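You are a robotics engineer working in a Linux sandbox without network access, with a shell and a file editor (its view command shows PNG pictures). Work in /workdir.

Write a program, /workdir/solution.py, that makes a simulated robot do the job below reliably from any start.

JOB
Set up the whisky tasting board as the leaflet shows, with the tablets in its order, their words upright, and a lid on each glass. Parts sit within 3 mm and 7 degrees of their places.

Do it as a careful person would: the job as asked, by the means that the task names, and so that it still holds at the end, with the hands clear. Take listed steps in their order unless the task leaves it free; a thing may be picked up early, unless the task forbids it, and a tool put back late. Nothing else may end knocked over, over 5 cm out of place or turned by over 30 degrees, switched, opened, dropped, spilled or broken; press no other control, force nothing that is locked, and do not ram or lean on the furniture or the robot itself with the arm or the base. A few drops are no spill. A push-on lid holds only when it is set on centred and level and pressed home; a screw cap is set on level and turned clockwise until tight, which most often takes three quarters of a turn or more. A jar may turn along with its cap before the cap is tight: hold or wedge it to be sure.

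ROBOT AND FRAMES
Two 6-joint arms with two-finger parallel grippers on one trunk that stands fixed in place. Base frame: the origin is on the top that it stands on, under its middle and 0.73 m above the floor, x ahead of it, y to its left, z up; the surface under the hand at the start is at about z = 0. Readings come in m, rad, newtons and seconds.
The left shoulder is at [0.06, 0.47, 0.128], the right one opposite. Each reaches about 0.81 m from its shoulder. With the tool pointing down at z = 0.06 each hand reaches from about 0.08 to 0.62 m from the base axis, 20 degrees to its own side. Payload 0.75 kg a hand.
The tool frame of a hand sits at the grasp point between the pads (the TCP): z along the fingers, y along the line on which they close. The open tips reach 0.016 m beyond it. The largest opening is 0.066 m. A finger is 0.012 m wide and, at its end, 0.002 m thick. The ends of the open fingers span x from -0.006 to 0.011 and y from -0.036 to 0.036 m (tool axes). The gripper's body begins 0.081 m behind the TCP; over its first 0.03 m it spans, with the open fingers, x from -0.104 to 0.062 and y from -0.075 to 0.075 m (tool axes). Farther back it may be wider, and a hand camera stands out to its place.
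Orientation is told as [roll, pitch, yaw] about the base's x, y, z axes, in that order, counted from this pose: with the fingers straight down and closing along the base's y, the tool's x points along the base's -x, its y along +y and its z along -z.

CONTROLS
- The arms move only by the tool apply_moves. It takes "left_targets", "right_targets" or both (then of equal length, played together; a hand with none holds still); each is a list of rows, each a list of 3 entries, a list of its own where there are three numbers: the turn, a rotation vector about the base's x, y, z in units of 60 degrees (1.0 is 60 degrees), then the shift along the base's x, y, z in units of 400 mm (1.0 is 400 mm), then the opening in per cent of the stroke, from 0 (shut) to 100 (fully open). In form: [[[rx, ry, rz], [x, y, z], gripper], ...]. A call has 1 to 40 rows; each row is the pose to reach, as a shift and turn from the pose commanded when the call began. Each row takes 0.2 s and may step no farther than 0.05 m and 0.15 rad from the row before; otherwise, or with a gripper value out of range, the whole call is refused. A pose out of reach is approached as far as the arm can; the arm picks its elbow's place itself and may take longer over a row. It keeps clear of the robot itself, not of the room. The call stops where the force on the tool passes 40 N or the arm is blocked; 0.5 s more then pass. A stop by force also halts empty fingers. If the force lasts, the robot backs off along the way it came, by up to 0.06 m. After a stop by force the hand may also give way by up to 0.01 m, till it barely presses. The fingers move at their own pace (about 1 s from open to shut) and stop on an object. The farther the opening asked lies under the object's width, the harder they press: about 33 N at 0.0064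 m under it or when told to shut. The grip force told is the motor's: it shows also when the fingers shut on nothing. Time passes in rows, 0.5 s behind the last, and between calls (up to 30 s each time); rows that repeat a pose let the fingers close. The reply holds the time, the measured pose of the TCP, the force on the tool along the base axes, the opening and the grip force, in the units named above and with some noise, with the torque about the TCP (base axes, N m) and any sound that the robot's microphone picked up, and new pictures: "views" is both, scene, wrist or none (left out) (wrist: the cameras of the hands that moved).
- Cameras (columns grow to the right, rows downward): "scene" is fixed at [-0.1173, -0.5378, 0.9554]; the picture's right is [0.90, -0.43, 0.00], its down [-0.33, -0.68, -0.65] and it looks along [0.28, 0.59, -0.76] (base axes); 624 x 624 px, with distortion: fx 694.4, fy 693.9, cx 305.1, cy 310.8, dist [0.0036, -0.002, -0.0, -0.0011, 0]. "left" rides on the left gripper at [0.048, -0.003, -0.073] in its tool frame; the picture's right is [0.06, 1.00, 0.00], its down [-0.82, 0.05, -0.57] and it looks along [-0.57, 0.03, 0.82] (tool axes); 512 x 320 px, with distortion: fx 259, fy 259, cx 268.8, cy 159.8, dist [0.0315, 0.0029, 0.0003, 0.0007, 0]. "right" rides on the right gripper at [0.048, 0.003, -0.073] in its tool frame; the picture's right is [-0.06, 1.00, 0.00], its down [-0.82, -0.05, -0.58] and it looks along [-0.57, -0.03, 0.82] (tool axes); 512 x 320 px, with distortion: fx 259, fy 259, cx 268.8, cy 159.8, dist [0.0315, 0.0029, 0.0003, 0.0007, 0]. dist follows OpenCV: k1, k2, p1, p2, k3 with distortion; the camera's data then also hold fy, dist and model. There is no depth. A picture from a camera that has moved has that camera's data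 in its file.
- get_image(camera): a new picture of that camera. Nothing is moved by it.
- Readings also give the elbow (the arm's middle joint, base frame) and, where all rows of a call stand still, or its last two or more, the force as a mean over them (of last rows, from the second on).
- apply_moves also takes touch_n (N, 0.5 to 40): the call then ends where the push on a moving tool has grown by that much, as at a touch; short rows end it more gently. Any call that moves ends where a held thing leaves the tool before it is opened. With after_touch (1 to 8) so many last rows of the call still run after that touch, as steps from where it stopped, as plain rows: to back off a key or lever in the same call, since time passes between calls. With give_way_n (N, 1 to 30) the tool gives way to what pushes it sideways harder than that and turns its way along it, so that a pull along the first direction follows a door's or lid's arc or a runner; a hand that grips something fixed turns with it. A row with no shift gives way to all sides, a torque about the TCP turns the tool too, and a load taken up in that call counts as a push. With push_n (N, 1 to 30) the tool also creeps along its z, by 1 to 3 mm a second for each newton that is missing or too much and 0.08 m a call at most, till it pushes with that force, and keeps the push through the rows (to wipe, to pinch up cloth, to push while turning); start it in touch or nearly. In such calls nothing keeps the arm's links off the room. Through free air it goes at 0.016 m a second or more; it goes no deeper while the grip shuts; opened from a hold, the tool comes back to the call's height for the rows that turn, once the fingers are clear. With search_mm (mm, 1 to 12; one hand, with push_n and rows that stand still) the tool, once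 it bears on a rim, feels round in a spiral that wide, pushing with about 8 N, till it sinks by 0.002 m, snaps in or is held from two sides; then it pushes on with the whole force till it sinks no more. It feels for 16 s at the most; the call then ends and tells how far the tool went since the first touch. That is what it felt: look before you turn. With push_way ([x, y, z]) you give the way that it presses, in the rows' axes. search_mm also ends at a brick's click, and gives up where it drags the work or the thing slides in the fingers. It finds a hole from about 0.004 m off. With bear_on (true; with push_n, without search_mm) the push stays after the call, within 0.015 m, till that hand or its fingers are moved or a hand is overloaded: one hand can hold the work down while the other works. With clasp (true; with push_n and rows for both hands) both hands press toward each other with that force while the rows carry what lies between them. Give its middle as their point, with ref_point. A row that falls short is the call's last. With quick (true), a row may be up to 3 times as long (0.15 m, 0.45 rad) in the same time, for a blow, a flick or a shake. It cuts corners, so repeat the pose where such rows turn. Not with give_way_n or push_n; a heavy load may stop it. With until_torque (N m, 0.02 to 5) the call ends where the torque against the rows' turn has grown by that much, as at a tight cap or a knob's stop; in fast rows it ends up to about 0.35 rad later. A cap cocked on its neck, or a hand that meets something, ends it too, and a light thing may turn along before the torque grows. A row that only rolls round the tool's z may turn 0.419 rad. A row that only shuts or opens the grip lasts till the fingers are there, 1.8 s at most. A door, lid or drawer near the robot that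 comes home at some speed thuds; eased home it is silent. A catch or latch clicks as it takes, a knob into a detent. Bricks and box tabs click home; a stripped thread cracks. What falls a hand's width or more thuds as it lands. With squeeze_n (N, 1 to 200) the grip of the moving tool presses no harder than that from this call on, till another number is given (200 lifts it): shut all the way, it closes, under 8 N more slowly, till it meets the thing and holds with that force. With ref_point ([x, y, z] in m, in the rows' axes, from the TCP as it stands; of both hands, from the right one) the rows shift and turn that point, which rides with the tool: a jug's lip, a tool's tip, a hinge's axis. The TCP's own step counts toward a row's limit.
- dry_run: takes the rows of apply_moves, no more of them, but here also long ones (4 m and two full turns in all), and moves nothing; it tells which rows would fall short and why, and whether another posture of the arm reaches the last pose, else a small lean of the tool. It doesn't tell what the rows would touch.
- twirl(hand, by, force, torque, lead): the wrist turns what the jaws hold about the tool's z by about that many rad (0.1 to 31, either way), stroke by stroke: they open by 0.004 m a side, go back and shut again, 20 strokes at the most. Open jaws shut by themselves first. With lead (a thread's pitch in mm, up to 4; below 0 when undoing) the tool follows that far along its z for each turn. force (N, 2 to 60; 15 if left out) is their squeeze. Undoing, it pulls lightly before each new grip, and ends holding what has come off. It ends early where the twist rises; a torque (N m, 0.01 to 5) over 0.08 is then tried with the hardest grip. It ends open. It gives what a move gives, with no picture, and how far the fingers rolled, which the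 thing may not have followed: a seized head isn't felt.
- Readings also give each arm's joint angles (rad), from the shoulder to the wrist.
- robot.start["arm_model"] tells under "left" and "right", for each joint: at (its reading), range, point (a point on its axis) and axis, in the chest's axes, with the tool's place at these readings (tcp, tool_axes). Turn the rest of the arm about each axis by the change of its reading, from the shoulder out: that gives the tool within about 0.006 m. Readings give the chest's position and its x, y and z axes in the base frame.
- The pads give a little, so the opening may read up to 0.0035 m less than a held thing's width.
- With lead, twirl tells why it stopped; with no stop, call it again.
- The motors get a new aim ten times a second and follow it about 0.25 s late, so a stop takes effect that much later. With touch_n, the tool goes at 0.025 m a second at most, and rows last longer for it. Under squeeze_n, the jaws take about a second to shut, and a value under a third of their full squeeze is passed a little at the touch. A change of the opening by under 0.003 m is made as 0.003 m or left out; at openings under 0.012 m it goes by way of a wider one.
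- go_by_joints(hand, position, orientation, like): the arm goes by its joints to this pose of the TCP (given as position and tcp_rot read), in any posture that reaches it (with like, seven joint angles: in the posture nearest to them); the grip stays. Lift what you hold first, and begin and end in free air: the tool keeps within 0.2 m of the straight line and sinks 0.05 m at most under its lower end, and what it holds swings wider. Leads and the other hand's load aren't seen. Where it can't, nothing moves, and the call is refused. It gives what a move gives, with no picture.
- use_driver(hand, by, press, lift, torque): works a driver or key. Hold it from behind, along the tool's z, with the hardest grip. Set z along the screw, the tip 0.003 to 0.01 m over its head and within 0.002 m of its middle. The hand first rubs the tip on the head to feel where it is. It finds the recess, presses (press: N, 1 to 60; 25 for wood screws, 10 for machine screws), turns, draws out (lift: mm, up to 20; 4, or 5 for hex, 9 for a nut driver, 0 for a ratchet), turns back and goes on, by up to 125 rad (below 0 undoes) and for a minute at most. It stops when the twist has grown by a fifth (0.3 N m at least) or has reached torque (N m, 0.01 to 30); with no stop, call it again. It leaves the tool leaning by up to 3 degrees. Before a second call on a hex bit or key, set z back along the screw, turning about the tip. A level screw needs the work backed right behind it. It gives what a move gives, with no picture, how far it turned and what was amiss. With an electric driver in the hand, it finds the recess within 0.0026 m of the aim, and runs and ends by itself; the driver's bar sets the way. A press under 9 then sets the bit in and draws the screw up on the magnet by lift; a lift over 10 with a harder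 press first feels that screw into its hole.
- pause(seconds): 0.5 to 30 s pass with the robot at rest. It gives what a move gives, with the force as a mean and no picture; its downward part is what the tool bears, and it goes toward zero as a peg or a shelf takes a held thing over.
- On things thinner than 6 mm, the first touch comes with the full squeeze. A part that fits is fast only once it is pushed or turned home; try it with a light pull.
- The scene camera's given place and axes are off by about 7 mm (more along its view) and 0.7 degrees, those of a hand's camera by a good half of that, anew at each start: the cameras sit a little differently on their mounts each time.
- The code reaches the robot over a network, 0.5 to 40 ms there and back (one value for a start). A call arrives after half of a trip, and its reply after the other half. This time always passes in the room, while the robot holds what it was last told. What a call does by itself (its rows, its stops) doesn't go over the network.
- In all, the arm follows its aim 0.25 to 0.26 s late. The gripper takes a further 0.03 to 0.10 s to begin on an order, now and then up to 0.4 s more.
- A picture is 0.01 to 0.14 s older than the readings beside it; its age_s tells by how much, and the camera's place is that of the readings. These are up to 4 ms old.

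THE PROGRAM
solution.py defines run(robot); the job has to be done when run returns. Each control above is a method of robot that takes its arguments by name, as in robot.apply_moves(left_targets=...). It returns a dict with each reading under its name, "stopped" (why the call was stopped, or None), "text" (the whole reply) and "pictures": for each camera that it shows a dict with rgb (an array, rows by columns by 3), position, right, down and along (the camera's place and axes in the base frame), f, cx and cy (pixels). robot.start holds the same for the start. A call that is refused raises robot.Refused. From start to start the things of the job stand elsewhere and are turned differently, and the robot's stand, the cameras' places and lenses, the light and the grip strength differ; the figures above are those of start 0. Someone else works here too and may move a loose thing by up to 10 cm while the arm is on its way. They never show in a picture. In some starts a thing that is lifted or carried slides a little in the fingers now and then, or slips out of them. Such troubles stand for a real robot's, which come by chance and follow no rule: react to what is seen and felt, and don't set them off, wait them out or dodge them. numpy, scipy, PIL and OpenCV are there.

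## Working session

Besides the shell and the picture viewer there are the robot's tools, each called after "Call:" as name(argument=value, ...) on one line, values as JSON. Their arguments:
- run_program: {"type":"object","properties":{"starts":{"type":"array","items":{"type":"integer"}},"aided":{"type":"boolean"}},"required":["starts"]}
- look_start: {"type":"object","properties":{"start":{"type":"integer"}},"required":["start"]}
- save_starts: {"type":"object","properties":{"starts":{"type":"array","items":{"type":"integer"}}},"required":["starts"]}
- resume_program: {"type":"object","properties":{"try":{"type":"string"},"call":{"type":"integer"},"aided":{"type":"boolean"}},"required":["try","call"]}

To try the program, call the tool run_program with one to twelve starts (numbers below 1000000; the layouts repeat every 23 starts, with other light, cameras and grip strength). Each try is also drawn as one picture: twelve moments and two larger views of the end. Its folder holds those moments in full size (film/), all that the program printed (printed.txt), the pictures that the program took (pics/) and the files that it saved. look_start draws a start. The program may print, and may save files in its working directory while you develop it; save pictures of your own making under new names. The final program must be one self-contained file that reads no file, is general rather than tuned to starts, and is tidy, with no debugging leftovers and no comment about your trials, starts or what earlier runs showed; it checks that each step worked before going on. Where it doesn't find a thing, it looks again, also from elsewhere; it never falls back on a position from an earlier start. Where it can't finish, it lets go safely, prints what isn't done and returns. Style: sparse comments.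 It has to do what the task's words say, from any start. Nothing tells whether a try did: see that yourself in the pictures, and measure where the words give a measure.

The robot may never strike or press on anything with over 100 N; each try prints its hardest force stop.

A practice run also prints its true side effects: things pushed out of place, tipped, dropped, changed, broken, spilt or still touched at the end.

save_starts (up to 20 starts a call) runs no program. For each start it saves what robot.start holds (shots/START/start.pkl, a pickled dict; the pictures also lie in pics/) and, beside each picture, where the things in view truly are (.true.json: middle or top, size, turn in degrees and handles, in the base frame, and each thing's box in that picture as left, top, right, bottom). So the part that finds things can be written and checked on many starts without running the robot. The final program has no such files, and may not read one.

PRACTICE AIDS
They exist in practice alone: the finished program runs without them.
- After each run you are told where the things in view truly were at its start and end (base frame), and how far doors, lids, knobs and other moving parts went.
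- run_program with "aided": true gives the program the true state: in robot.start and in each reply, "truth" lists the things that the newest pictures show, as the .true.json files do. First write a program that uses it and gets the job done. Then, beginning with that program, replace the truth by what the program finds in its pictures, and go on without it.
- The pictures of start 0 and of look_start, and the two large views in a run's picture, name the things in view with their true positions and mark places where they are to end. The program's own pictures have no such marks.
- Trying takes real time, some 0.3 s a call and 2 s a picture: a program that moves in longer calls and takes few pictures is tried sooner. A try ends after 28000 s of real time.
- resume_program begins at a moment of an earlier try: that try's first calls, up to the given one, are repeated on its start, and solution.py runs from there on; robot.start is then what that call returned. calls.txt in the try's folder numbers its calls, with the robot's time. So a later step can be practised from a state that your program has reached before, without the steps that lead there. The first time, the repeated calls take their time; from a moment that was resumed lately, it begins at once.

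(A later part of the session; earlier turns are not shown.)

```bash
cd /workdir && cat src/i_plan.py src/j_lookout.py src/k_handling.py src/l_job.py
```

```text
# ---------------------------------------------------------------- choosing grips

PAD = np.array([3.2, 0, 8]) * MM
PITCHES = np.array([0, 10, -10, 20, -20, 30, -30, 40, -40, 48, -48]) * DEG

Plan = namedtuple("Plan", "cost arm grip goal")


def backed(tools, distance):
    return tools @ shift([0, 0, -distance])


def raised(poses, height):
    return shift([0, 0, height]) @ poses


def load_of(kind, grip):
    return np.c_[carry(grip, kind.balls[:, :3]), kind.balls[:, 3]]


def turned_alike(kind, pose):
    """The poses in which a thing looks as it does in this one."""
    return pose @ np.array(headings(round(2 * np.pi / (kind.heading or 15 * DEG))))


def grips_of(kind, pose):
    """Poses of a thing in the tool's frame for each way to take it with the fingers closing level."""
    lines = (pose[:3, :3] @ turn(2, kind.closings))[..., 0]
    lines = lines[abs(lines[:, 2]) < 0.12]
    angles = grid(np.arctan2(lines[:, 1], lines[:, 0]) - np.pi / 2, PITCHES, [0])
    tools = tool_pose(np.c_[np.tile(carry(pose, Z[None] * kind.waist), (len(angles), 1)), angles]) @ shift(-PAD)
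    grips = inverse(tools) @ pose
    spare = ball_gaps(kind.solids, carry(inverse(grips), hand_balls(kind.opening)[:, :3]), hand_balls(kind.opening)[:, 3])
    return grips[spare > 0]


def stance_costs(space, kind, tools, easy_pitch=35 * DEG):
    """How awkward it is to work at these tool poses; infinite where there is no room."""
    costs = np.full(len(tools), np.inf)
    states = space.arm.state_of(tools)
    room = space.room(states)
    ok = np.flatnonzero((room > 1.5 * MM) & (abs(states[:, 4]) < 52 * DEG) & (abs(states[:, 5]) < 20 * DEG))
    if len(ok):
        around = np.stack([backed(tools[ok], kind.hover), backed(tools[ok], kind.hover / 2), raised(tools[ok], kind.depth + 25 * MM)])
        room = np.minimum(room[ok], space.room(space.arm.state_of(around)).min(0) - 2 * MM)
        joints = space.arm.joints_for(tools[ok])
        costs[ok] = np.where(room > 1.5 * MM, 14 * MM / np.clip(room, MM, 14 * MM) - 1, np.inf)
        costs[ok] += (states[ok, 4] / easy_pitch) ** 2 + 0.2 * (joints[:, 5] / (150 * DEG)) ** 2 + np.maximum(joints[:, 1] / (20 * DEG) - 1.5, 0) ** 2
    return costs


def plan_moves(spaces, kind, pose, goals, easy_pitch):
    """The ways to bring a thing from its pose to one of the goals with one grip, the best first."""
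    plans = []
    grips = grips_of(kind, pose)
    for space in spaces:
        takes = stance_costs(space, kind, pose @ inverse(grips))
        usable = np.flatnonzero(np.isfinite(takes))
        if len(usable):
            tools = goals[None] @ inverse(grips[usable])[:, None]
            _, first, index = np.unique(tools.round(3).reshape(-1, 16) + 0.0, return_index=True, return_inverse=True, axis=0)
            puts = stance_costs(space, kind, tools.reshape(-1, 4, 4)[first], easy_pitch)[index].reshape(tools.shape[:2])
            swing = space.arm.state_of(tools)[..., 3] - space.arm.state_of(pose @ inverse(grips[usable]))[:, None, 3]
            costs = takes[usable, None] + puts + 0.1 * abs(swing)
            plans += [Plan(costs[i, j], space.arm, grips[usable[i]], goals[j]) for i, j in enumerate(costs.argmin(1))]
    return sorted((plan for plan in plans if np.isfinite(plan.cost)), key=lambda plan: plan.cost)


# ---------------------------------------------------------------- keeping track

WANTED = {Glass: 3, Lid: 3, Jug: 1}


class Lookout(Hands):
    """Finds the things, and finds them again."""

    def calibrate(self, views):
        """Finds the board and, from it, the errors of both arms. Adds the views that this takes."""
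        guesses = guess_board(views)
        results = [sight_board(view, guesses, True) for view in views]
        flips = [flip for flip, _ in results]
        flip = int(flips.count(1) > flips.count(0))
        sightings = [seen for way, seen in results if way == flip]
        if len(sightings) < 2:
            raise Trouble("the board was not found")
        for arm in self.arms:
            more = self.look_at_board(arm, guesses[flip], 7)
            sightings += [sight_board(view, [guesses[flip]], True)[1] for view in more]
            views += more
        fingers = [sight_fingers([view for view in views if view.arm is arm]) for arm in self.arms]
        board, _ = calibrate(self.arms, guesses[flip], [s for s in sightings if s], fingers)
        for view in views:
            view.place()
        sightings = [sight_board(view, [board], False)[1] for view in views]
        self.scene.board, misfits = calibrate(self.arms, board, [s for s in sightings if s], fingers)
        note("misfits", len(misfits), np.percentile(misfits, [50, 90, 100]))
        for view in views:
            view.place()

    def survey(self):
        scene, views = self.scene, self.look_round()
        self.calibrate(views)
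        learn_table(views)
        table, counts = vote(views, 0.0, is_table)
        scene.back, scene.left = MAP_X[(table > 0.5).sum(1) > 10].max(), MAP_Y[(table > 0.5).sum(0) > 30].max()
        leaflets = find_leaflets(views, table)
        self.order = next(filter(None, (read_order(leaflet, views) for leaflet in leaflets)), None)
        if self.order is None:
            raise Trouble("the leaflet could not be read")
        scene.fixed = [solid.moved(leaflet) for leaflet in leaflets for solid in LEAFLET_SOLIDS]
        self.find_missing(views)
        before = (MAP_XY[..., 0] > 0.03) & (MAP_XY[..., 0] < min(leaflet[0, 3] for leaflet in leaflets))
        scene.fixed += find_obstacles(views, self.free(12 * MM) & (counts > 1) & (table < 0.3) & before)
        note("STATE", dump(self))

    def free(self, margin, without=()):
        return self.scene.free(margin, [solid for arm in self.arms for solid in arm.base], without)

    def lacking(self, kind):
        return WANTED[kind] - sum(thing.kind is kind for thing in self.scene.things)

    def complete(self):
        return len(self.scene.things) == len(TINTS) + sum(WANTED.values())

    def find_missing(self, views):
        scene, counts = self.scene, vote(views, 0.0, is_table)[1]
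        area = self.free(8 * MM) & (counts > 1)
        for tint in set(TINTS) - {thing.tint for thing in scene.things}:
            for pose in find_racked(tint, views, counts > 1):
                scene.things.append(Thing(Tablet, pose, tint))
                scene.fixed.append(Solid(pose, -RACK_FLOOR, 0.01, 0, (0.036, 0.016)))
        for kind in WANTED:
            if self.lacking(kind):
                scene.things += [Thing(kind, pose) for pose in find_upright(kind, views, area, self.lacking(kind))]
        if self.lacking(Glass):
            scene.things += [Thing(Glass, pose) for pose in find_lying(Glass, views, self.free(15 * MM) & (counts > 3), self.lacking(Glass))]

    def refit(self, thing, views, play=(0.3, 0.3, 3, 3, 3, 1)):
        """Corrects the pose of a resting thing; tells how well it shows there."""
        fits = [fit(thing.outline, thing.pose, views, play, shift(thing.middle), spreads) for spreads in (FINE, COARSE)]
        found = fits[int(fits[1].support > fits[0].support + 0.05)]
        note("refit", thing.name, [round(float(f.support), 2) for f in fits], found.count, delta(thing.pose, found.pose), mark(views[0], thing.outline, found.pose))
        if found.support > 0.45:
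            thing.pose = found.pose
        return found.support

    def look_again(self, spot):
        """Checks what is where, first round a spot, then everywhere till nothing is missing."""
        for attempt in range(3):
            if attempt == 0:
                arm = min(self.arms, key=lambda arm: norm(arm.shoulder[:2] - spot[:2]))
                views = self.look_over(arm, spot * [1, 1, 0] + grid(*[np.arange(-0.12, 0.13, 0.03)] * 2, [0, 0.125]), 7)
            else:
                views = self.look_round()
            for thing in list(self.scene.things):
                near = steep_views(views, thing.middle)
                if len(near) > 1 and not thing.place and self.refit(thing, near) < 0.45:
                    self.scene.things.remove(thing)
            self.find_missing(views)
            note("STATE", dump(self))
            if self.complete():
                return


# ---------------------------------------------------------------- taking and putting

HELD_PLAY = (1.5, 3, 2, 3, 1, 3)
SLIDE_STEPS = grid([0], np.arange(-30, 31, 2), [0], np.arange(-9, 10), [0], np.arange(-8, 16))
SLIDES = shift(PAD) @ twist(SLIDE_STEPS * np.repeat([DEG, MM], 3)) @ shift(-PAD)


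def fit_held(outline, pose, view):
    """Fits a thing between the fingers, where it was or where it may have slid to."""
    view = copy.copy(view)
    view.place(3 * MM)
    pivot, moves = view.tool @ shift(PAD), view.tool @ SLIDES @ inverse(view.tool)
    best = fit(outline, pose, [view], HELD_PLAY, pivot, FINE)
    if best.support < 0.93:
        scores, slid = match(outline, pose, moves, [view], 1)[0], []
        for _ in range(5):
            pick = scores.argmax()
            scores[norm((SLIDE_STEPS - SLIDE_STEPS[pick]) * [0, 0.4, 0, 1, 0, 1], axis=1) < 3] = 0
            slid.append(fit(outline, moves[pick] @ pose, [view], HELD_PLAY, pivot, (4, *FINE)))
        other = max(slid, key=lambda found: found.support * min(found.count / max(best.count, 1), 1))
        note("  slid?", best.support, best.count, other.support, other.count, delta(best.pose, other.pose))
        if other.support > best.support + 0.07:
            best = other
    return best


def advance(arm, held, goal, way, short, step=3 * MM, mouth=-np.inf):
    """Brings a frame that rides with the tool along the line through a goal, till it is so far short of it or meets something.

    Past the mouth of a hole it keeps to the line that it is on. Returns how far it still is from the goal, and by how
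    much it pushes on.
    """
    pushed, target = 0.0, goal[:3, 3]
    for _ in range(40):
        now = arm.pose @ held
        error = target - now[:3, 3]
        left = error @ way
        aside = error - way * left
        if left < mouth:
            target, aside, mouth = target - aside, 0 * aside, -np.inf
        resisted = pushed > 3 * MM and -arm.force @ way > 5.5
        if (left < short + 0.8 * MM and norm(aside) < 0.4 * MM) or resisted or pushed > (1.5 if left < 1.2 * MM else 9) * MM:
            break
        ahead = np.clip(left - short, 0, step) * (left > short + 0.5 * MM)
        spin = Rotation.from_matrix(goal[:3, :3] @ now[:3, :3].T).as_rotvec()[2]
        gain = 0.8 * (pushed < 1 * MM) * (abs(aside) > 0.12 * MM)
        if arm.steer(now[:3, 3], way, ahead, gain * aside, 0.6 * spin * (abs(spin) > 0.3 * DEG) * (pushed < 1 * MM)):
            raise Trouble("the %s hand was stopped" % arm.name)
        progress = (arm.pose @ held - now)[:3, 3] @ way
        pushed = pushed + ahead - progress if progress < 0.45 * ahead else 0.0
        note("  step", round(ahead / MM, 1), delta(goal, arm.pose @ held), arm.force, round(pushed / MM, 1))
    return (target - (arm.pose @ held)[:3, 3]) @ way, pushed


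class Handler(Lookout):
    """Takes and puts things by sight."""

    def sight(self, arm, thing):
        view = arm.look()
        if self.refit(thing, [view]) < 0.45:
            self.scene.things.remove(thing)
            raise Trouble("the %s is not where it was" % thing.name)
        return view

    def check_hold(self, arm, thing, outline=None):
        """Looks how the thing sits in the fingers now."""
        view = arm.look()
        if abs(arm.width - thing.kind.width) > 6 * MM:
            raise Trouble("the %s is not in the fingers" % thing.name)
        outline, pivot = outline or thing.kind.in_hand, view.tool @ shift(PAD)
        pose = view.tool @ thing.grip @ inverse(thing.bias)
        found = fit(outline, pose, [view], HELD_PLAY, pivot, FINE)
        moves = view.tool @ SLIDES @ inverse(view.tool)
        slid = fit(outline, moves[match(outline, pose, moves, [view], 2)[0].argmax()] @ pose, [view], HELD_PLAY, pivot, COARSE)
        note("in hand", thing.name, found.support, found.count, delta(pose, found.pose), "| slid", slid.support, slid.count, delta(pose, slid.pose), arm.width / MM)
        if slid.support * slid.count > 1.15 * found.support * found.count:
            found = slid
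        note(mark(view, outline, found.pose))
        thing.pose = found.pose @ thing.bias
        thing.grip = inverse(view.tool) @ thing.pose
        return view

    def check_board(self, view, near):
        """The board's pose as a view shows it, which holds best near a given spot."""
        self.scene.mask(view)
        fits = [fit(BOARD_OUTLINE, self.scene.board, [view], (0.1, 0.1, 0.3 * play, play, play, 0.5), shift(near[:3, 3]), spreads)
                for play, spreads in ((0.7, (2, 1.5, 1, 1)), (4, (8, 6, 4, 3, 2, 1.5, 1)))]
        moved = fits[1].count > 25 and fits[1].support > fits[0].support + 0.12
        found = fits[int(moved)]
        note("board", [round(float(f.support), 2) for f in fits], found.count, delta(near, found.pose @ inverse(self.scene.board) @ near), mark(view, BOARD_OUTLINE, found.pose))
        if found.count > 25 and found.support < 0.5:
            raise Trouble("the board is not where it was")
        if moved or (found.count > 80 and gap(near, found.pose @ inverse(self.scene.board) @ near) > 1 * MM):
            self.scene.move_board(found.pose)
        return found.pose

    def take(self, arm, thing, grip):
        kind = thing.kind
        arm.opening = kind.opening
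        self.go(arm, arm.state_of(backed(thing.pose @ inverse(grip), kind.hover)))
        self.sight(arm, thing)
        tool = thing.pose @ inverse(grip)
        arm.slide(backed(tool, 15 * MM))
        if advance(arm, np.eye(4), tool, tool[:3, 2], 0, 4 * MM)[0] > 3 * MM:
            raise Trouble("the fingers don't get round the %s" % thing.name)
        view = self.sight(arm, thing)
        outline = thing.outline if kind is Tablet else kind.in_hand
        thing.bias = inverse(fit(outline, thing.pose, [view], HELD_PLAY, view.tool @ shift(PAD), FINE).pose) @ thing.pose
        note("bias", delta(np.eye(4), thing.bias), "in tool", delta(grip, inverse(view.tool) @ thing.pose))
        arm.grip(0, squeeze_n=kind.squeeze)
        note("gripped", arm.width / MM, arm.reply[arm.name + "_grip_force"], delta(tool, arm.pose))
        thing.grip, thing.place, self.held = inverse(arm.pose) @ thing.pose, None, (arm, thing)
        self.check_hold(arm, thing, outline)
        if arm.slide(raised(arm.pose, kind.depth + 22 * MM)):
            raise Trouble("lifting the %s was stopped" % thing.name)
        self.check_hold(arm, thing)

    def put(self, arm, thing, goal, on_board):
        kind, local = thing.kind, inverse(self.scene.board) @ goal
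        depth = kind.depth * on_board

        def aim():
            view = self.check_hold(arm, thing)
            return self.check_board(view, goal) @ local if on_board else goal

        self.go(arm, arm.state_of(raised(goal, depth + 28 * MM) @ inverse(thing.grip)), load_of(kind, thing.grip), [thing])
        for _ in range(4):
            goal = aim()
            arm.slide(raised(goal, depth + 14 * MM) @ inverse(thing.grip), 4 * MM)
            advance(arm, thing.grip, goal, -Z, depth + 6 * MM)
            goal = aim()
            advance(arm, thing.grip, goal, -Z, depth + 3 * MM)
            left, pushed = advance(arm, thing.grip, goal, -Z, -4 * MM, 2 * MM, depth - 3 * MM)
            arm.steer(thing.pose[:3, 3], -Z, -pushed, np.zeros(3))
            self.check_hold(arm, thing, kind.outline if kind is Tablet else None)
            note("DOWN", left / MM, pushed / MM, delta(goal, thing.pose), arm.force)
            if pushed > 0 and left < 2.5 * MM and gap(goal, thing.pose) < 3 * MM and tilt_of(thing.pose) < 5 * DEG:
                return self.release(arm, thing)
            arm.slide(raised(arm.pose, depth + 25 * MM - left))
        raise Trouble("the %s does not go home" % thing.name)

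    def release(self, arm, thing):
        arm.grip(thing.kind.opening)
        note("released", delta(thing.pose, arm.pose @ thing.grip))
        self.held = None
        arm.slide(backed(arm.pose, thing.kind.hover))

    def let_go(self):
        """Empties the hand after a trouble, and takes both hands up."""
        if self.held:
            (arm, thing), self.held = self.held, None
            self.scene.things.remove(thing)
            arm.grip(FULL_OPENING)
        for arm in self.arms:
            if arm.state[2] < CRUISE - 0.02:
                arm.slide(backed(arm.pose, 0.05))


# ---------------------------------------------------------------- the job

LID_SEAT = 118.5 * MM
RELAY_COST = 1.5

Place = namedtuple("Place", "name kind tint local under")


def board_places(order, far_first):
    """The places on the board, in the leaflet's order of steps."""
    def local(kind, x, y):
        return upright(x * MM, y * MM, BOARD_TOP * MM - kind.depth)

    stations = STATIONS[::-1] if far_first else STATIONS
    tablets = [Place(tint + " tablet", Tablet, tint, local(Tablet, x, SLOT_ROW), None) for x, tint in zip(STATIONS, order)]
    glasses = [Place("glass %d" % (STATIONS.index(x) + 1), Glass, None, local(Glass, x, GLASS_ROW), None) for x in stations]
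    lids = [Place("lid on " + glass.name, Lid, None, raised(glass.local, LID_SEAT), glass) for glass in glasses]
    return tablets + glasses + lids + [Place("jug", Jug, None, local(Jug, JUG_SPOT, 0), None)]


class Job(Handler):
    def plans(self, thing, pose, goal, exact, without=()):
        spaces = [self.space(arm, thing.kind.opening, without=[thing, *without]) for arm in self.arms]
        return plan_moves(spaces, thing.kind, pose, turned_alike(thing.kind, goal), (20 if exact else 45) * DEG)

    def relay(self, thing, goal, clear_of=None):
        """The best plan to set a thing down on the table so that it can go on to its goal from there."""
        area = self.free(45 * MM, [thing]) & (MAP_XY[..., 0] > 0.06) & (MAP_XY[..., 0] < 0.5) & (MAP_XY[..., 1] > -0.2)
        if clear_of is not None:
            area &= norm(MAP_XY - clear_of[:2], axis=-1) > 0.15
        options = []
        for cell in peaks(self.rng.random(area.shape) * area, 0.03, 40):
            spot = upright(*MAP_XY[cell], 0, self.rng.uniform(-np.pi, np.pi))
            for first in self.plans(thing, thing.pose, spot, False)[:int(area[cell])]:
                for second in self.plans(thing, spot, goal, True)[:1]:
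                    options.append(first._replace(cost=first.cost + second.cost + RELAY_COST + 2 * gap(spot, thing.pose)))
        return min(options, key=lambda plan: plan.cost, default=None)

    def goal_of(self, place):
        under = place.under and self.scene.holder(place.under)
        return upright(*under.pose[:2, 3], place.local[2, 3]) if under else self.scene.board @ place.local

    def move(self, thing, plan, on_board):
        note("MOVE", thing.name, plan.arm.name, plan.cost, "pitch", plan.arm.state_of(thing.pose @ inverse(plan.grip))[4] / DEG, plan.arm.state_of(plan.goal @ inverse(plan.grip))[4] / DEG, "from", thing.pose[:3, 3] / MM, "to", plan.goal[:3, 3] / MM, on_board)
        self.focus = thing.middle
        self.take(plan.arm, thing, plan.grip)
        self.put(plan.arm, thing, plan.goal, on_board)
        self.focus = thing.middle
        return self.sight(plan.arm, thing)

    def fill(self, place):
        """Makes the next move toward filling a place."""
        goal = self.goal_of(place)
        loose = [thing for thing in self.scene.things if not thing.place]
        fitting = [thing for thing in loose if (thing.kind, thing.tint) == (place.kind, place.tint)]
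        if not fitting:
            raise Trouble("nothing was found for the %s" % place.name)
        options = [(plan, thing, True) for thing in fitting for plan in self.plans(thing, thing.pose, goal, True)[:1]]
        if place.kind is not Tablet and all(plan.cost > 3.5 for plan, _, _ in options):
            options += [(plan, thing, False) for thing in fitting for plan in [self.relay(thing, goal)] if plan]
        if not options:
            for thing in fitting:
                for other in loose:
                    if other.kind is not Tablet and other is not thing and self.plans(thing, thing.pose, goal, True, [other]):
                        own = next(p for p in self.places if p.kind is other.kind and not self.scene.holder(p))
                        options += [(plan, other, False) for plan in [self.relay(other, self.goal_of(own), thing.middle)] if plan]
        if not options:
            raise Trouble("no way to bring the %s" % place.name)
        plan, thing, direct = min(options, key=lambda option: option[0].cost)
        view = self.move(thing, plan, direct)
        if direct:
            self.check_board(view, goal)
            goal = self.goal_of(place)
            note("PLACED", thing.name, delta(goal, thing.pose))
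            if gap(goal, thing.pose) < 3 * MM and abs(thing.pose - goal)[2, 3] < 3 * MM:
                thing.place = place

    def work(self):
        self.held, self.focus = None, None
        self.survey()
        self.places = board_places(self.order, self.scene.board[1, 0] < 0)
        troubles = 0
        for _ in range(30):
            place = next((place for place in self.places if not self.scene.holder(place)), None)
            if place is None or troubles > 3:
                break
            try:
                self.fill(place)
            except Trouble as trouble:
                note("TROUBLE", trouble)
                troubles += 1
                self.let_go()
                self.look_again(self.focus)
        for arm in self.arms:
            self.park(arm)


def run(robot):
    Job(robot).work()
```

```bash
cd /workdir && cat dev/build.py dev/lib.py dev/show.py dev/wrap.py dev/fake.py; cat tmp/h1.py tmp/j4.py; ls runs shots | head -80
```

```text
"""build.py [final] | build.py exp FILE : writes solution.py"""
import sys,glob,re,json
src=sorted(glob.glob('/workdir/src/*.py'))
s=''.join(open(f).read() for f in src)
if sys.argv[1:2]==['final']:
    s=re.sub(r'(?m)^ *note\(.*\n','',s)
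else:
    if sys.argv[1:2]==['exp']:
        T={}
        for k in range(23):
            d={}
            for c in('scene','left','right'):
                for t in json.load(open(f'/workdir/shots/{k}/pics/000_{c}.true.json'))['things']: d[t['name'],tuple(t['centre'])]={a:t[a] for a in('name','centre','size','yaw','tilt','foot_top_z')}
            T[k]=list(d.values())
        s+='\nTRUTH=%r\n'%T+''.join(open(f).read() for f in sys.argv[2:])
    s+=open('/workdir/dev/wrap.py').read()
compile(s,'solution.py','exec')
open('/workdir/solution.py','w').write(s);print(len(s.splitlines()),'lines')
import glob,pickle,sys,os,json,time
sys.path.insert(0,'/workdir/tmp')
from mo import montage
def note(*a):
    with np.printoptions(precision=2,suppress=True,linewidth=200): print(*['%.2f'%x if isinstance(x,float) else x for x in a])
for _f in sorted(glob.glob('/workdir/src/*.py')): exec(compile(open(_f).read(),_f,'exec'))
np.set_printoptions(precision=2,suppress=True,linewidth=200)
class Still:
    def __init__(s,start): s.start=start
def load(run):
    L=pickle.load(open(glob.glob(f'/workdir/runs/{run}*/log.pkl')[0] if not os.path.exists(f'/workdir/runs/{run}/log.pkl') else f'/workdir/runs/{run}/log.pkl','rb'))
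    for n,k,o in L:
        for p in o.get('pictures',{}).values():
            if p['rgb'].ndim<3: p['rgb']=cv2.imdecode(p['rgb'],1)
    return L
def shot(s): return pickle.load(open(f'/workdir/shots/{s}/start.pkl','rb'))
def truth(s):
    T={}
    for c in('scene','left','right'):
        for t in json.load(open(f'/workdir/shots/{s%23}/pics/000_{c}.true.json'))['things']: T[t['name'],tuple(t['centre'])]=t
    return list(T.values())
def views_of(L):
    R=Still(L[0][2]);A={h:Arm(R,h) for h in('left','right')};V=[]
    for i,(n,k,o) in enumerate(L):
        if n=='apply_moves':
            for h,p in o.get('pictures',{}).items():
                if h in A: A[h].read(o);v=View(A[h],p);v.i=i;v.o=o;V.append(v)
    return A,V
def bgr(v,gain=1): return np.clip(v.image[...,::-1]*gain,0,255).astype(np.uint8).copy()
def draw(im,v,outline,pose,k=1,col=(255,0,255),camera=None,off=(0,0)):
    T=inverse(v.pose if camera is None else camera)@pose;P,M,K=outline.seen_from(inverse(T)[:3,3]);uv=v.pixels(carry(T,P));ok=v.shows(uv)
    for u in uv[ok]: cv2.circle(im,tuple((((u-off+.5)*k-.5)*16).astype(int)),12,col,-1,cv2.LINE_AA,4)
    return im
def crop(v,outline,pose,size=400,gain=1.3,camera=None,both=False):
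    T=inverse(v.pose if camera is None else camera)@pose;uv=v.pixels(carry(T,outline.seen_from(inverse(T)[:3,3])[0]));uv=np.clip(uv,0,v.size);c=(uv.min(0)+uv.max(0))/2;R=np.ptp(uv,axis=0).max()*.6+4;k=size/2/R;off=c-R
    im=cv2.warpAffine(bgr(v,gain),np.array([[k,0,k*(.5-off[0])-.5],[0,k,k*(.5-off[1])-.5]]),(size,size),flags=cv2.INTER_CUBIC);raw=im.copy()
    draw(im,v,outline,pose,k,camera=camera,off=off);cv2.putText(im,str(getattr(v,'i','')),(3,14),0,.5,(0,255,255));return np.hstack([raw,im]) if both else im
def survey(k):
    A,V=views_of(load(f'010_start{k}'));B,c=pickle.load(open('/workdir/tmp/cal.pkl','rb'))[k]
    for h,a in A.items(): a.offsets,a.mount,a.seat=c[h]
    for v in V: v.place()
    return A,V,B
SURVEYS=(25,26,28,31,32,36,37,38,40,44)
def calibrated(run,k,upto=10**9):
    A,V=views_of(load(run));arms=list(A.values());b=[t for t in truth(k) if t['name']=='tasting board'][0];TB=upright(*b['centre'][:2],0,b['yaw']*DEG)
    W=[v for v in V if v.width>.06 and v.i<upto];S=[s for s in[sight_board(v,[TB],True)[1] for v in W] if s]
    F=[sight_fingers([v for v in W if v.arm is a]) for a in arms];B,m=calibrate(arms,TB,S,F)
    for v in V: v.place();v.maps={}
    return A,V,B
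def plane(views,T,us,vs,med=True):
    P=carry(T,grid(vs,us,[0])[:,[1,0,2]]).reshape(len(vs),len(us),3);C=[]
    for v in views:
        c,ok=colours_at(v,P,-1);C.append(np.where(ok[...,None],c,np.nan))
    return np.nan_to_num(np.nanmedian(C,0))[...,::-1].astype(np.uint8).copy()
import warnings;warnings.simplefilter('ignore')
def restored(run,state=-1):
    """arms (calibrated as in the run), views by call number, board, marks by call number"""
    A,V=views_of(load(run));M,S=pickle.load(open(f'/workdir/runs/{run}/marks.pkl','rb'));c,B=S[state][:2]
    for h,a in A.items(): a.offsets,a.mount,a.seat=c[h]
    for v in V: v.place()
    K={}
    for m in M: K.setdefault(m[0],[]).append(m[3])
    return A,{v.i:v for v in V},B,K
"""show.py RUN [-s scale] [-c cols] [-z x0,y0,x1,y1] [-r] calls... : pictures with the fitted outlines"""
import sys,pickle,cv2,numpy as np,argparse
sys.path.insert(0,'/workdir/tmp');from mo import montage
p=argparse.ArgumentParser();p.add_argument('run');p.add_argument('calls',type=int,nargs='+');p.add_argument('-s',type=float,default=1.2);p.add_argument('-c',type=int,default=3);p.add_argument('-z');p.add_argument('-r',action='store_true');p.add_argument('-g',type=float,default=1.25)
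a=p.parse_args();L=pickle.load(open(f'/workdir/runs/{a.run}/log.pkl','rb'));M=pickle.load(open(f'/workdir/runs/{a.run}/marks.pkl','rb'))[0];ims=[]
z=list(map(int,a.z.split(','))) if a.z else [0,0,512,320]
for c in a.calls:
    for h,pic in L[c][2].get('pictures',{}).items():
        im=np.clip(cv2.imdecode(pic['rgb'],1)[...,::-1]*a.g,0,255).astype(np.uint8)[z[1]:z[3],z[0]:z[2]];im=cv2.resize(im,None,fx=a.s,fy=a.s,interpolation=cv2.INTER_CUBIC)
        for k,(i,n,uv,_) in enumerate([m for m in M if m[0]==c and m[1]==h and not a.r]):
            for u in uv: cv2.circle(im,tuple((((u-z[:2]+.5)*a.s-.5)*16).astype(int)),16,[(255,0,255),(255,255,0),(0,255,0),(0,0,255)][k%4],-1,cv2.LINE_AA,4)
        cv2.putText(im,str(c),(3,14),0,.5,(0,255,255));ims.append(im)
montage(ims,'/workdir/tmp/a.png',a.c)


# ---- development wrapper
import pickle as _pickle, traceback as _tb
_notes=[]
class _Rec:
    def __init__(s,r): s._r=r; s.start=r.start; s.Refused=r.Refused; s.log=[('start',{},dict(r.start))]
    def __getattr__(s,n):
        f=getattr(s._r,n)
        def g(**k):
            try: o=f(**k)
            except s.Refused as e:
                s.log.append((n,k,{'refused':str(e)})); raise
            s.log.append((n,k,dict(o)))
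            if 'truth' in o: s.truth=o['truth']
            return o
        return g
_rec=None
def note(*a):
    with np.printoptions(precision=2,suppress=True,linewidth=200):
        _notes.append('%d '%(len(_rec.log)-1 if _rec else 0)+' '.join('%.2f'%x if isinstance(x,float) else str(x) for x in a))
_marks=[];_states=[]
def delta(A,B):
    """world-axis rotation (deg) and shift (mm) from A to B"""
    return np.r_[Rotation.from_matrix(B[:3,:3]@A[:3,:3].T).as_rotvec()/DEG,(B-A)[:3,3]/MM].round(1)
def mark(view,outline,pose):
    T=inverse(view.pose)@pose;uv=view.pixels(carry(T,outline.seen_from(inverse(T)[:3,3])[0]))
    _marks.append((len(_rec.log)-1 if _rec else 0,view.arm.name,uv[view.shows(uv)].astype(np.float32),pose));return ''
def dump(w):
    _states.append(({a.name:(a.offsets,a.mount,a.seat) for a in w.arms},w.scene.board));return ' '.join('%s%s'%(t.name,(t.pose[:3,3]/MM).round().astype(int)) for t in w.scene.things)
_run=run
def run(robot):
    global _rec
    _rec=_Rec(robot)
    try: _run(_rec)
    except Exception:
        _notes.append(_tb.format_exc()); raise
    finally:
        open('notes.txt','w').write('\n'.join(_notes)+'\n')
        for n,k,o in _rec.log:
            o.pop('text',None)
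            if 'pictures' in o: o['pictures']={c:{a:(cv2.imencode('.png',b)[1] if a=='rgb' else b) for a,b in p.items()} for c,p in o['pictures'].items()}
        _pickle.dump(_rec.log,open('log.pkl','wb'));_pickle.dump((_marks,_states),open('marks.pkl','wb'))
# kinematic stand-in for quick syntax checks
exec(open('/workdir/dev/lib.py').read())
class Fake:
    class Refused(Exception): pass
    def __init__(s,k):
        s.start=shot(k);s.start['truth']=truth(k);s.cur=dict(s.start);s.n=0;s.rows=0
    def apply_moves(s,**k):
        s.n+=1
        for h in('left','right'):
            if h+'_targets' in k:
                r,p,g=k[h+'_targets'][-1];s.rows+=len(k[h+'_targets'])
                s.cur[h+'_position']=np.array(s.cur[h+'_position'])+np.array(p)*.4
                s.cur[h+'_tcp_rot']=(Rotation.from_rotvec(np.array(r)*60*DEG)*Rotation.from_euler('xyz',s.cur[h+'_tcp_rot'])).as_euler('xyz')
        return dict(s.cur,stopped=None)
exec(open('dev/lib.py').read())
note=lambda*a:0
def delta(A,B): return np.r_[Rotation.from_matrix(B[:3,:3]@A[:3,:3].T).as_rotvec()/DEG,(B-A)[:3,3]/MM].round(1)
A,V,B,K=restored('011_start0');rng=np.random.default_rng(0)
for kind,ref,calls in((Tablet,81,(81,83,87,92)),(Tablet,117,(117,119,123,128)),(Tablet,155,(155,157,161,166)),(Glass,194,(194,196,205)),(Glass,226,(228,230,239)),(Glass,262,(262,264,273)),(Lid,295,(295,297,301,306)),(Lid,357,(357,359,368)),(Jug,391,(391,393,402))):
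    G=inverse(V[ref].tool)@K[ref][0]
    for i in calls:
        v=V[i];f=fit_held(kind.in_hand,v.tool@G,v);G1=inverse(v.tool)@f.pose;errs=[];t0=time.time()
        for _ in range(8):
            s=rng.choice([.2,.5,1]);d=np.array([0,rng.uniform(-15,15)*DEG,0,rng.uniform(-4,4)*MM,0,rng.uniform(-8,3)*MM])*s
            g=fit_held(kind.in_hand,v.tool@shift(PAD)@twist(d)@shift(-PAD)@G1,v);errs.append('%.1f(%.2f)'%(norm((g.pose-f.pose)[:3,3])/MM,g.support))
        print(kind.name,i,'%.2f'%f.support,f.count,delta(G,G1),*errs,'%.2fs'%((time.time()-t0)/8))
exec(open('dev/lib.py').read());exec(open('dev/joints.py').read())
J=joint_log(sys.argv[1])[sys.argv[4] if sys.argv[4:] else 'left']
print('call rows | dcmd | dq | lead')
for e in J:
    if int(sys.argv[2])<=e['i']<=int(sys.argv[3]):
        f=lambda v:' '.join('%5.2f'%x for x in v/DEG)
        print(e['i'],'%2d'%e['n'],'|',f(e['c']-e['c0']),'|',f(e['q']-e['q0']),'|',f(e['c']-e['q']))
print(e['q']/DEG)
runs:
003_start0
004_start0
004_start1
004_start2
004_start4
005_start0
005_start1
006_start0
007_start0
008_start1
009_start0
009_start11
009_start18
010_start25
010_start26
010_start28
010_start31
010_start32
010_start36
010_start37
010_start38
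010_start40
010_start44
011_start0
011_start3
012_start18
012_start3
012_start47
012_start9

shots:
0
1
10
11
12
13
14
15
16
17
18
19
2
20
21
22
3
4
5
6
7
8
9
```

View /workdir/start0/pics/000_scene.png

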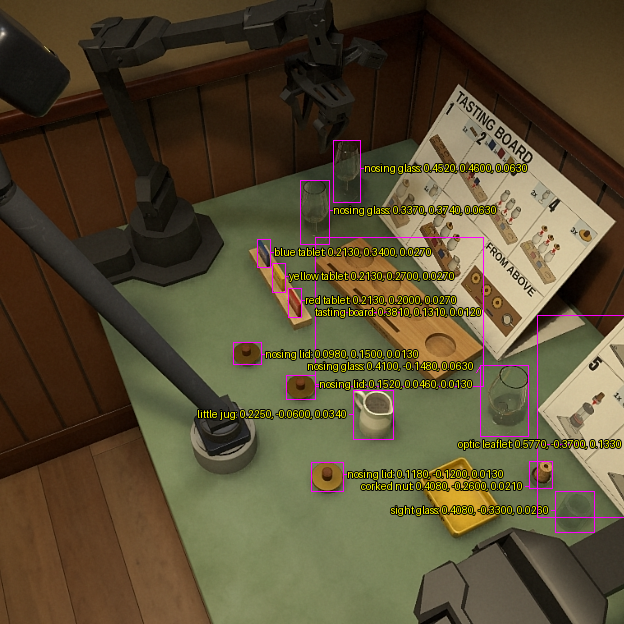

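```bash
cd /workdir && grep -v "found?\|lying?\|tablet?\|obstacle" runs/012_start3/notes.txt | cut -c1-200 | head -90
```

```text
39 board guess 0.4768574 [0.35 0.18] 1.54
68 fingers left 1.00 94
68 fingers right 1.00 95
68 misfits 23 [1.75 4.54 5.7 ]
68 order ('yellow', 'red', 'blue') 0.96 [ 0.28 -0.67  0.73  0.01 -0.05  0.32]
68 STATE red tablet[218 200   4] blue tablet[219 340   5] yellow tablet[219 270   6] glass[492 426   1] glass[227  -8   0] glass[101 195  -1] lid[120 -74  -1] lid[249  89   0] lid[66 98  0] jug[146  9
68 MOVE yellow tablet left 1.22 pitch -0.00 0.03 from [218.63 270.06   5.89] to [332.56 301.     9.  ] True
71 refit yellow tablet [0.96, 0.96] 48 [-0.  -0.1  0.4  1.   0.3 -1.6] 
73   step 4.00 [-0.6 -0.8  0.1 -0.9  1.  12.8] [ 0.9 -1.4  3.7] 0.00
74   step 4.00 [-0.9 -1.1 -0.1  0.7 -0.3  9.6] [-0.5 -0.9  2.5] 0.00
75   step 4.00 [-0.8 -1.  -0.1  0.1  0.2  4.8] [0.4 0.3 3.1] 0.00
76   step 4.00 [-0.9 -1.  -0.2  0.5 -0.2  1.7] [ 1.  -0.8  3.1] 0.00
77   step 1.70 [-0.8 -1.  -0.2 -0.3  0.5 -1. ] [ 0.7 -0.6  3.2] 0.00
78   step 0.00 [-0.8 -1.  -0.2 -0.4  0.5 -1.5] [0.4 0.  3.3] 0.00
79   step 0.00 [-0.7 -0.9 -0.2 -0.4  0.8 -2.1] [-0.7  0.9  1.8] 0.00
80   step 0.00 [-1.  -1.1  0.4 -0.1 -0.7 -2. ] [ 1.5 -1.3  2.2] 0.00
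81   step 0.00 [-1.  -1.1  0.1 -0.2 -0.5 -2. ] [ 0.6 -0.7  1.1] 0.00
82   step 0.00 [-1.  -1.1 -0.1  0.  -0.3 -2. ] [ 0.9 -1.5  0.1] 0.00
83 refit yellow tablet [1.0, 1.0] 41 [ 0.  -0.  -0.2  0.1 -0.1 -0.4] 
83 bias [-0.1  0.   0.  -0.  -0.   0.1] in tool [-1.   1.   0.   0.6  0.7 -1.7]
84 gripped 43.10 18.40 [-0.8 -1.1 -0.1 -0.1  0.3 -1.8]
85 in hand yellow tablet 1.00 14 [ 0.1  0.  -0.3  0.   0.1  0. ] | slid 0.80 29 [ -0.1 -23.3  -0.    6.3  -0.1  -3.9] 43.10
85 
87 in hand yellow tablet 0.73 29 [-0.  -0.   0.1  0.3 -0.  -0.4] | slid 1.00 39 [ 0.5 22.8  0.3 -6.   0.9  3.7] 43.10
87 
89 in hand yellow tablet 1.00 39 [-0.  -0.1 -0.2 -0.2 -0.1  0.5] | slid 0.74 58 [  0.3 -16.9   0.1   4.1  -0.3  -9.5] 43.10
89 
89 board [0.92, 0.92] 153 [ 0.  -0.  -0.   0.5 -0.  -0.3] 
91   step 3.00 [-0.6 -0.8  0.3 -0.1 -0.5 27.9] [ 1.1 -0.5  3.3] 0.00
92   step 3.00 [-0.5 -0.8  0.1 -0.  -0.4 24.2] [ 1.1 -0.2  2.6] 0.00
93   step 3.00 [-0.5 -0.8  0.2  0.5  0.2 21.5] [ 1.2 -1.6  2.1] 0.00
94   step 0.00 [-0.5 -0.7  0.2 -0.1  0.5 21. ] [ 2.  -0.4  2.5] 0.00
95   step 0.00 [-0.5 -0.7  0.1 -0.2  0.2 21.1] [ 0.9 -0.7  2.6] 0.10
96 in hand yellow tablet 1.00 39 [ 0.3  0.2 -0.   0.   0.1 -0.2] | slid 0.84 57 [  0.5 -16.8   0.2   3.7   0.2  -8.6] 43.10
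96 
96 board [0.87, 0.87] 135 [ 0.  -0.1 -0.1  0.5  0.1 -0. ] 
97   step 0.00 [  0.2 -17.3   0.3   1.8   0.3  11.6] [0.5 0.3 1.5] 0.00
98   step 0.00 [  0.4 -16.9   0.2   0.4   0.8  11.3] [-0.2  0.9  1.8] 0.00
99   step 0.00 [  0.5 -16.7   0.   -1.3   0.7  10.3] [-1.4  1.2  1.7] 0.00
100   step 0.00 [  0.6 -16.8   0.   -0.7   0.3  10.2] [-0.5  0.4  1.2] 0.00
101   step 0.00 [  0.6 -16.8   0.   -0.7   0.3  10.2] [-0.2  0.5  2.5] 0.00
102   step 0.00 [  0.3 -17.1  -0.1   0.9  -0.5  10.4] [ 2.3 -1.2  2. ] 0.20
103   step 0.00 [  0.4 -17.1  -0.1   0.3  -0.1  10.4] [1.2 0.7 0. ] 0.00
104   step 2.00 [  0.4 -17.1  -0.1   0.3  -0.1  10.4] [ 1.5 -0.3  2.7] 2.00
105   step 2.00 [  0.4 -17.   -0.    0.9  -0.6   8.2] [ 1.4 -0.2  2.9] 0.00
106   step 2.00 [  0.4 -17.   -0.1   0.7  -0.5   6.2] [ 1.1 -1.2  9.6] 0.00
107   step 2.00 [  0.2 -17.1  -0.1   0.9  -0.7   5.9] [ 2.1 -1.5 11.6] 1.70
108   step 2.00 [  0.2 -17.3   0.1   1.9  -1.    5.4] [ 0.8  0.  14.6] 3.20
110 in hand yellow tablet 0.72 40 [ 1.2  3.4  0.6 -0.7  1.  -3.7] | slid 0.85 41 [-0.9  5.9 -0.7 -0.4  0.6 -8.6] 43.10
110 
110 DOWN 5.43 3.23 [ -0.8 -11.5  -0.6   1.7  -0.3  -3.3] [ 2.2 -1.5  3.6]
112 in hand yellow tablet 0.55 56 [ 0.4 -1.  -1.4  0.   0.1  1.2] | slid 0.69 61 [ -0.  -28.1   1.2  30.2  -0.8  -4.3] 43.10
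112 
112 board [0.85, 0.85] 164 [ 0.   0.  -0.   0.4  0.3 -0.4] 
114   step 3.00 [-0.1 -0.6  0.  -0.2 -0.1 26.2] [-2.   1.5  1.3] 0.00
115   step 3.00 [-0.3 -0.9  0.   1.5 -0.9 23.8] [-0.4 -0.2  1.4] 0.00
116   step 2.80 [-0.2 -0.8  0.1  0.8 -0.2 21.5] [ 1.5 -1.5  3.3] 0.00
117   step 0.00 [ 0.1 -0.4  0.1 -0.1  0.8 20.3] [-1.5  1.1  0.7] 0.00
118   step 0.00 [ 0.3 -0.3  0.4 -0.4  0.8 19.9] [-0.7  0.1  1.3] 0.00
119   step 0.00 [ 0.2 -0.4  0.2 -0.2  0.9 19.8] [-2.   0.8  1.2] 0.00
120   step 0.00 [ 0.  -0.7  0.2  0.9 -0.2 19.1] [ 1.2 -1.3  2.5] 0.00
121   step 0.00 [ 0.1 -0.6  0.2  0.5 -0.3 19.1] [3.1 0.5 0. ] 0.00
122   step 0.00 [ 0.1 -0.6  0.2  0.4 -0.2 19.2] [ 1.2 -0.5  1.2] 0.10
123   step 0.00 [ 0.2 -0.3  0.3 -1.5  0.5 18.4] [ 2.5 -0.6  1.2] 0.00
124   step 0.00 [ 0.2 -0.3  0.3 -1.5  0.3 18.4] [-1.3  0.   0.6] 0.00
125   step 0.00 [ 0.1 -0.4  0.2 -1.   0.1 18.2] [-0.1  0.5  0.9] 0.00
126   step 0.00 [-0.1 -0.5  0.  -0.7 -0.1 18. ] [-1.1  0.8  1.8] 0.00
127   step 0.00 [-0.1 -0.5  0.  -0.7 -0.1 18. ] [-1.7  0.6  1.2] 0.00
128   step 0.00 [-0.1 -0.5  0.  -0.7 -0.1 18. ] [-1.3  0.   0.5] 0.00
129   step 0.00 [-0.5 -0.8 -0.1  0.9 -0.8 17.2] [-0.7  0.7  0.2] 0.00
130   step 0.00 [-0.6 -0.8  0.1  1.4 -0.2 17.2] [ 1.6 -0.6  1.7] 0.00
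131   step 0.00 [-0.4 -0.4  0.1  0.1  0.6 18. ] [-1.   0.   0.5] 0.80
132   step 0.00 [-0.3 -0.4  0.2 -0.2  0.5 18.1] [-3.2  1.9 -1. ] 0.90
133   step 0.00 [-0.3 -0.4  0.2 -0.2  0.4 18.1] [-3.   1.6  0.1] 0.00
134   step 0.00 [-0.3 -0.5  0.2 -0.  -0.5 18.2] [-0.2  0.7  0.3] 0.10
135   step 0.00 [-0.4 -0.5  0.2 -0.1 -0.7 18.2] [-2.   0.7 -0.1] 0.00
136   step 0.00 [-0.4 -0.5  0.2 -0.1 -0.7 18.2] [-2.8  0.   0.1] 0.00
137   step 0.00 [-0.4 -0.5  0.2  0.4  0.1 18.1] [-1.  -0.7 -0.3] 0.00
138   step 0.00 [-0.4 -0.5  0.2  0.4  0.3 18.1] [ 0.2 -1.2 -0.6] 0.00
139   step 0.00 [-0.  -0.5  0.4  0.3  1.3 17.9] [-0.4 -0.4  0.3] 0.00
140   step 0.00 [-0.  -0.5  0.2 -0.2  0.6 17.8] [-3.8  2.3  0.2] 0.00
141   step 0.00 [-0.3 -0.6 -0.1 -0.3 -0.1 17.7] [-0.3  0.9  1.9] 0.00
142 in hand yellow tablet 0.69 59 [ 0.1  1.4  0.2 -0.1 -0.1  4. ] | slid 0.66 64 [  0.5  12.8  -1.2 -13.2   1.4 -11.7] 43.10
142 
142 board [0.75, 0.75] 124 [ 0.   0.   0.   0.8 -0.3 -0.6] 
143   step 3.00 [-0.5  0.3 -0.   1.1 -0.9 20.7] [ 0.5 -1.3  2.2] 1.70
144   step 2.70 [-0.6  0.2 -0.1  1.5 -1.1 18.8] [ 1.  -1.2  2.3] 0.00
145   step 0.80 [-0.3  0.4 -0.1  0.9 -0.5 17.7] [ 0.7 -0.2  1.6] 0.00
146   step 0.00 [-0.1  0.7  0.2 -0.4  0.4 17.8] [-0.5  0.4  1.2] 0.20
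147   step 0.00 [-0.   0.7  0.1 -0.8  0.5 17.5] [ 2.8 -0.8  2.3] 0.00
```

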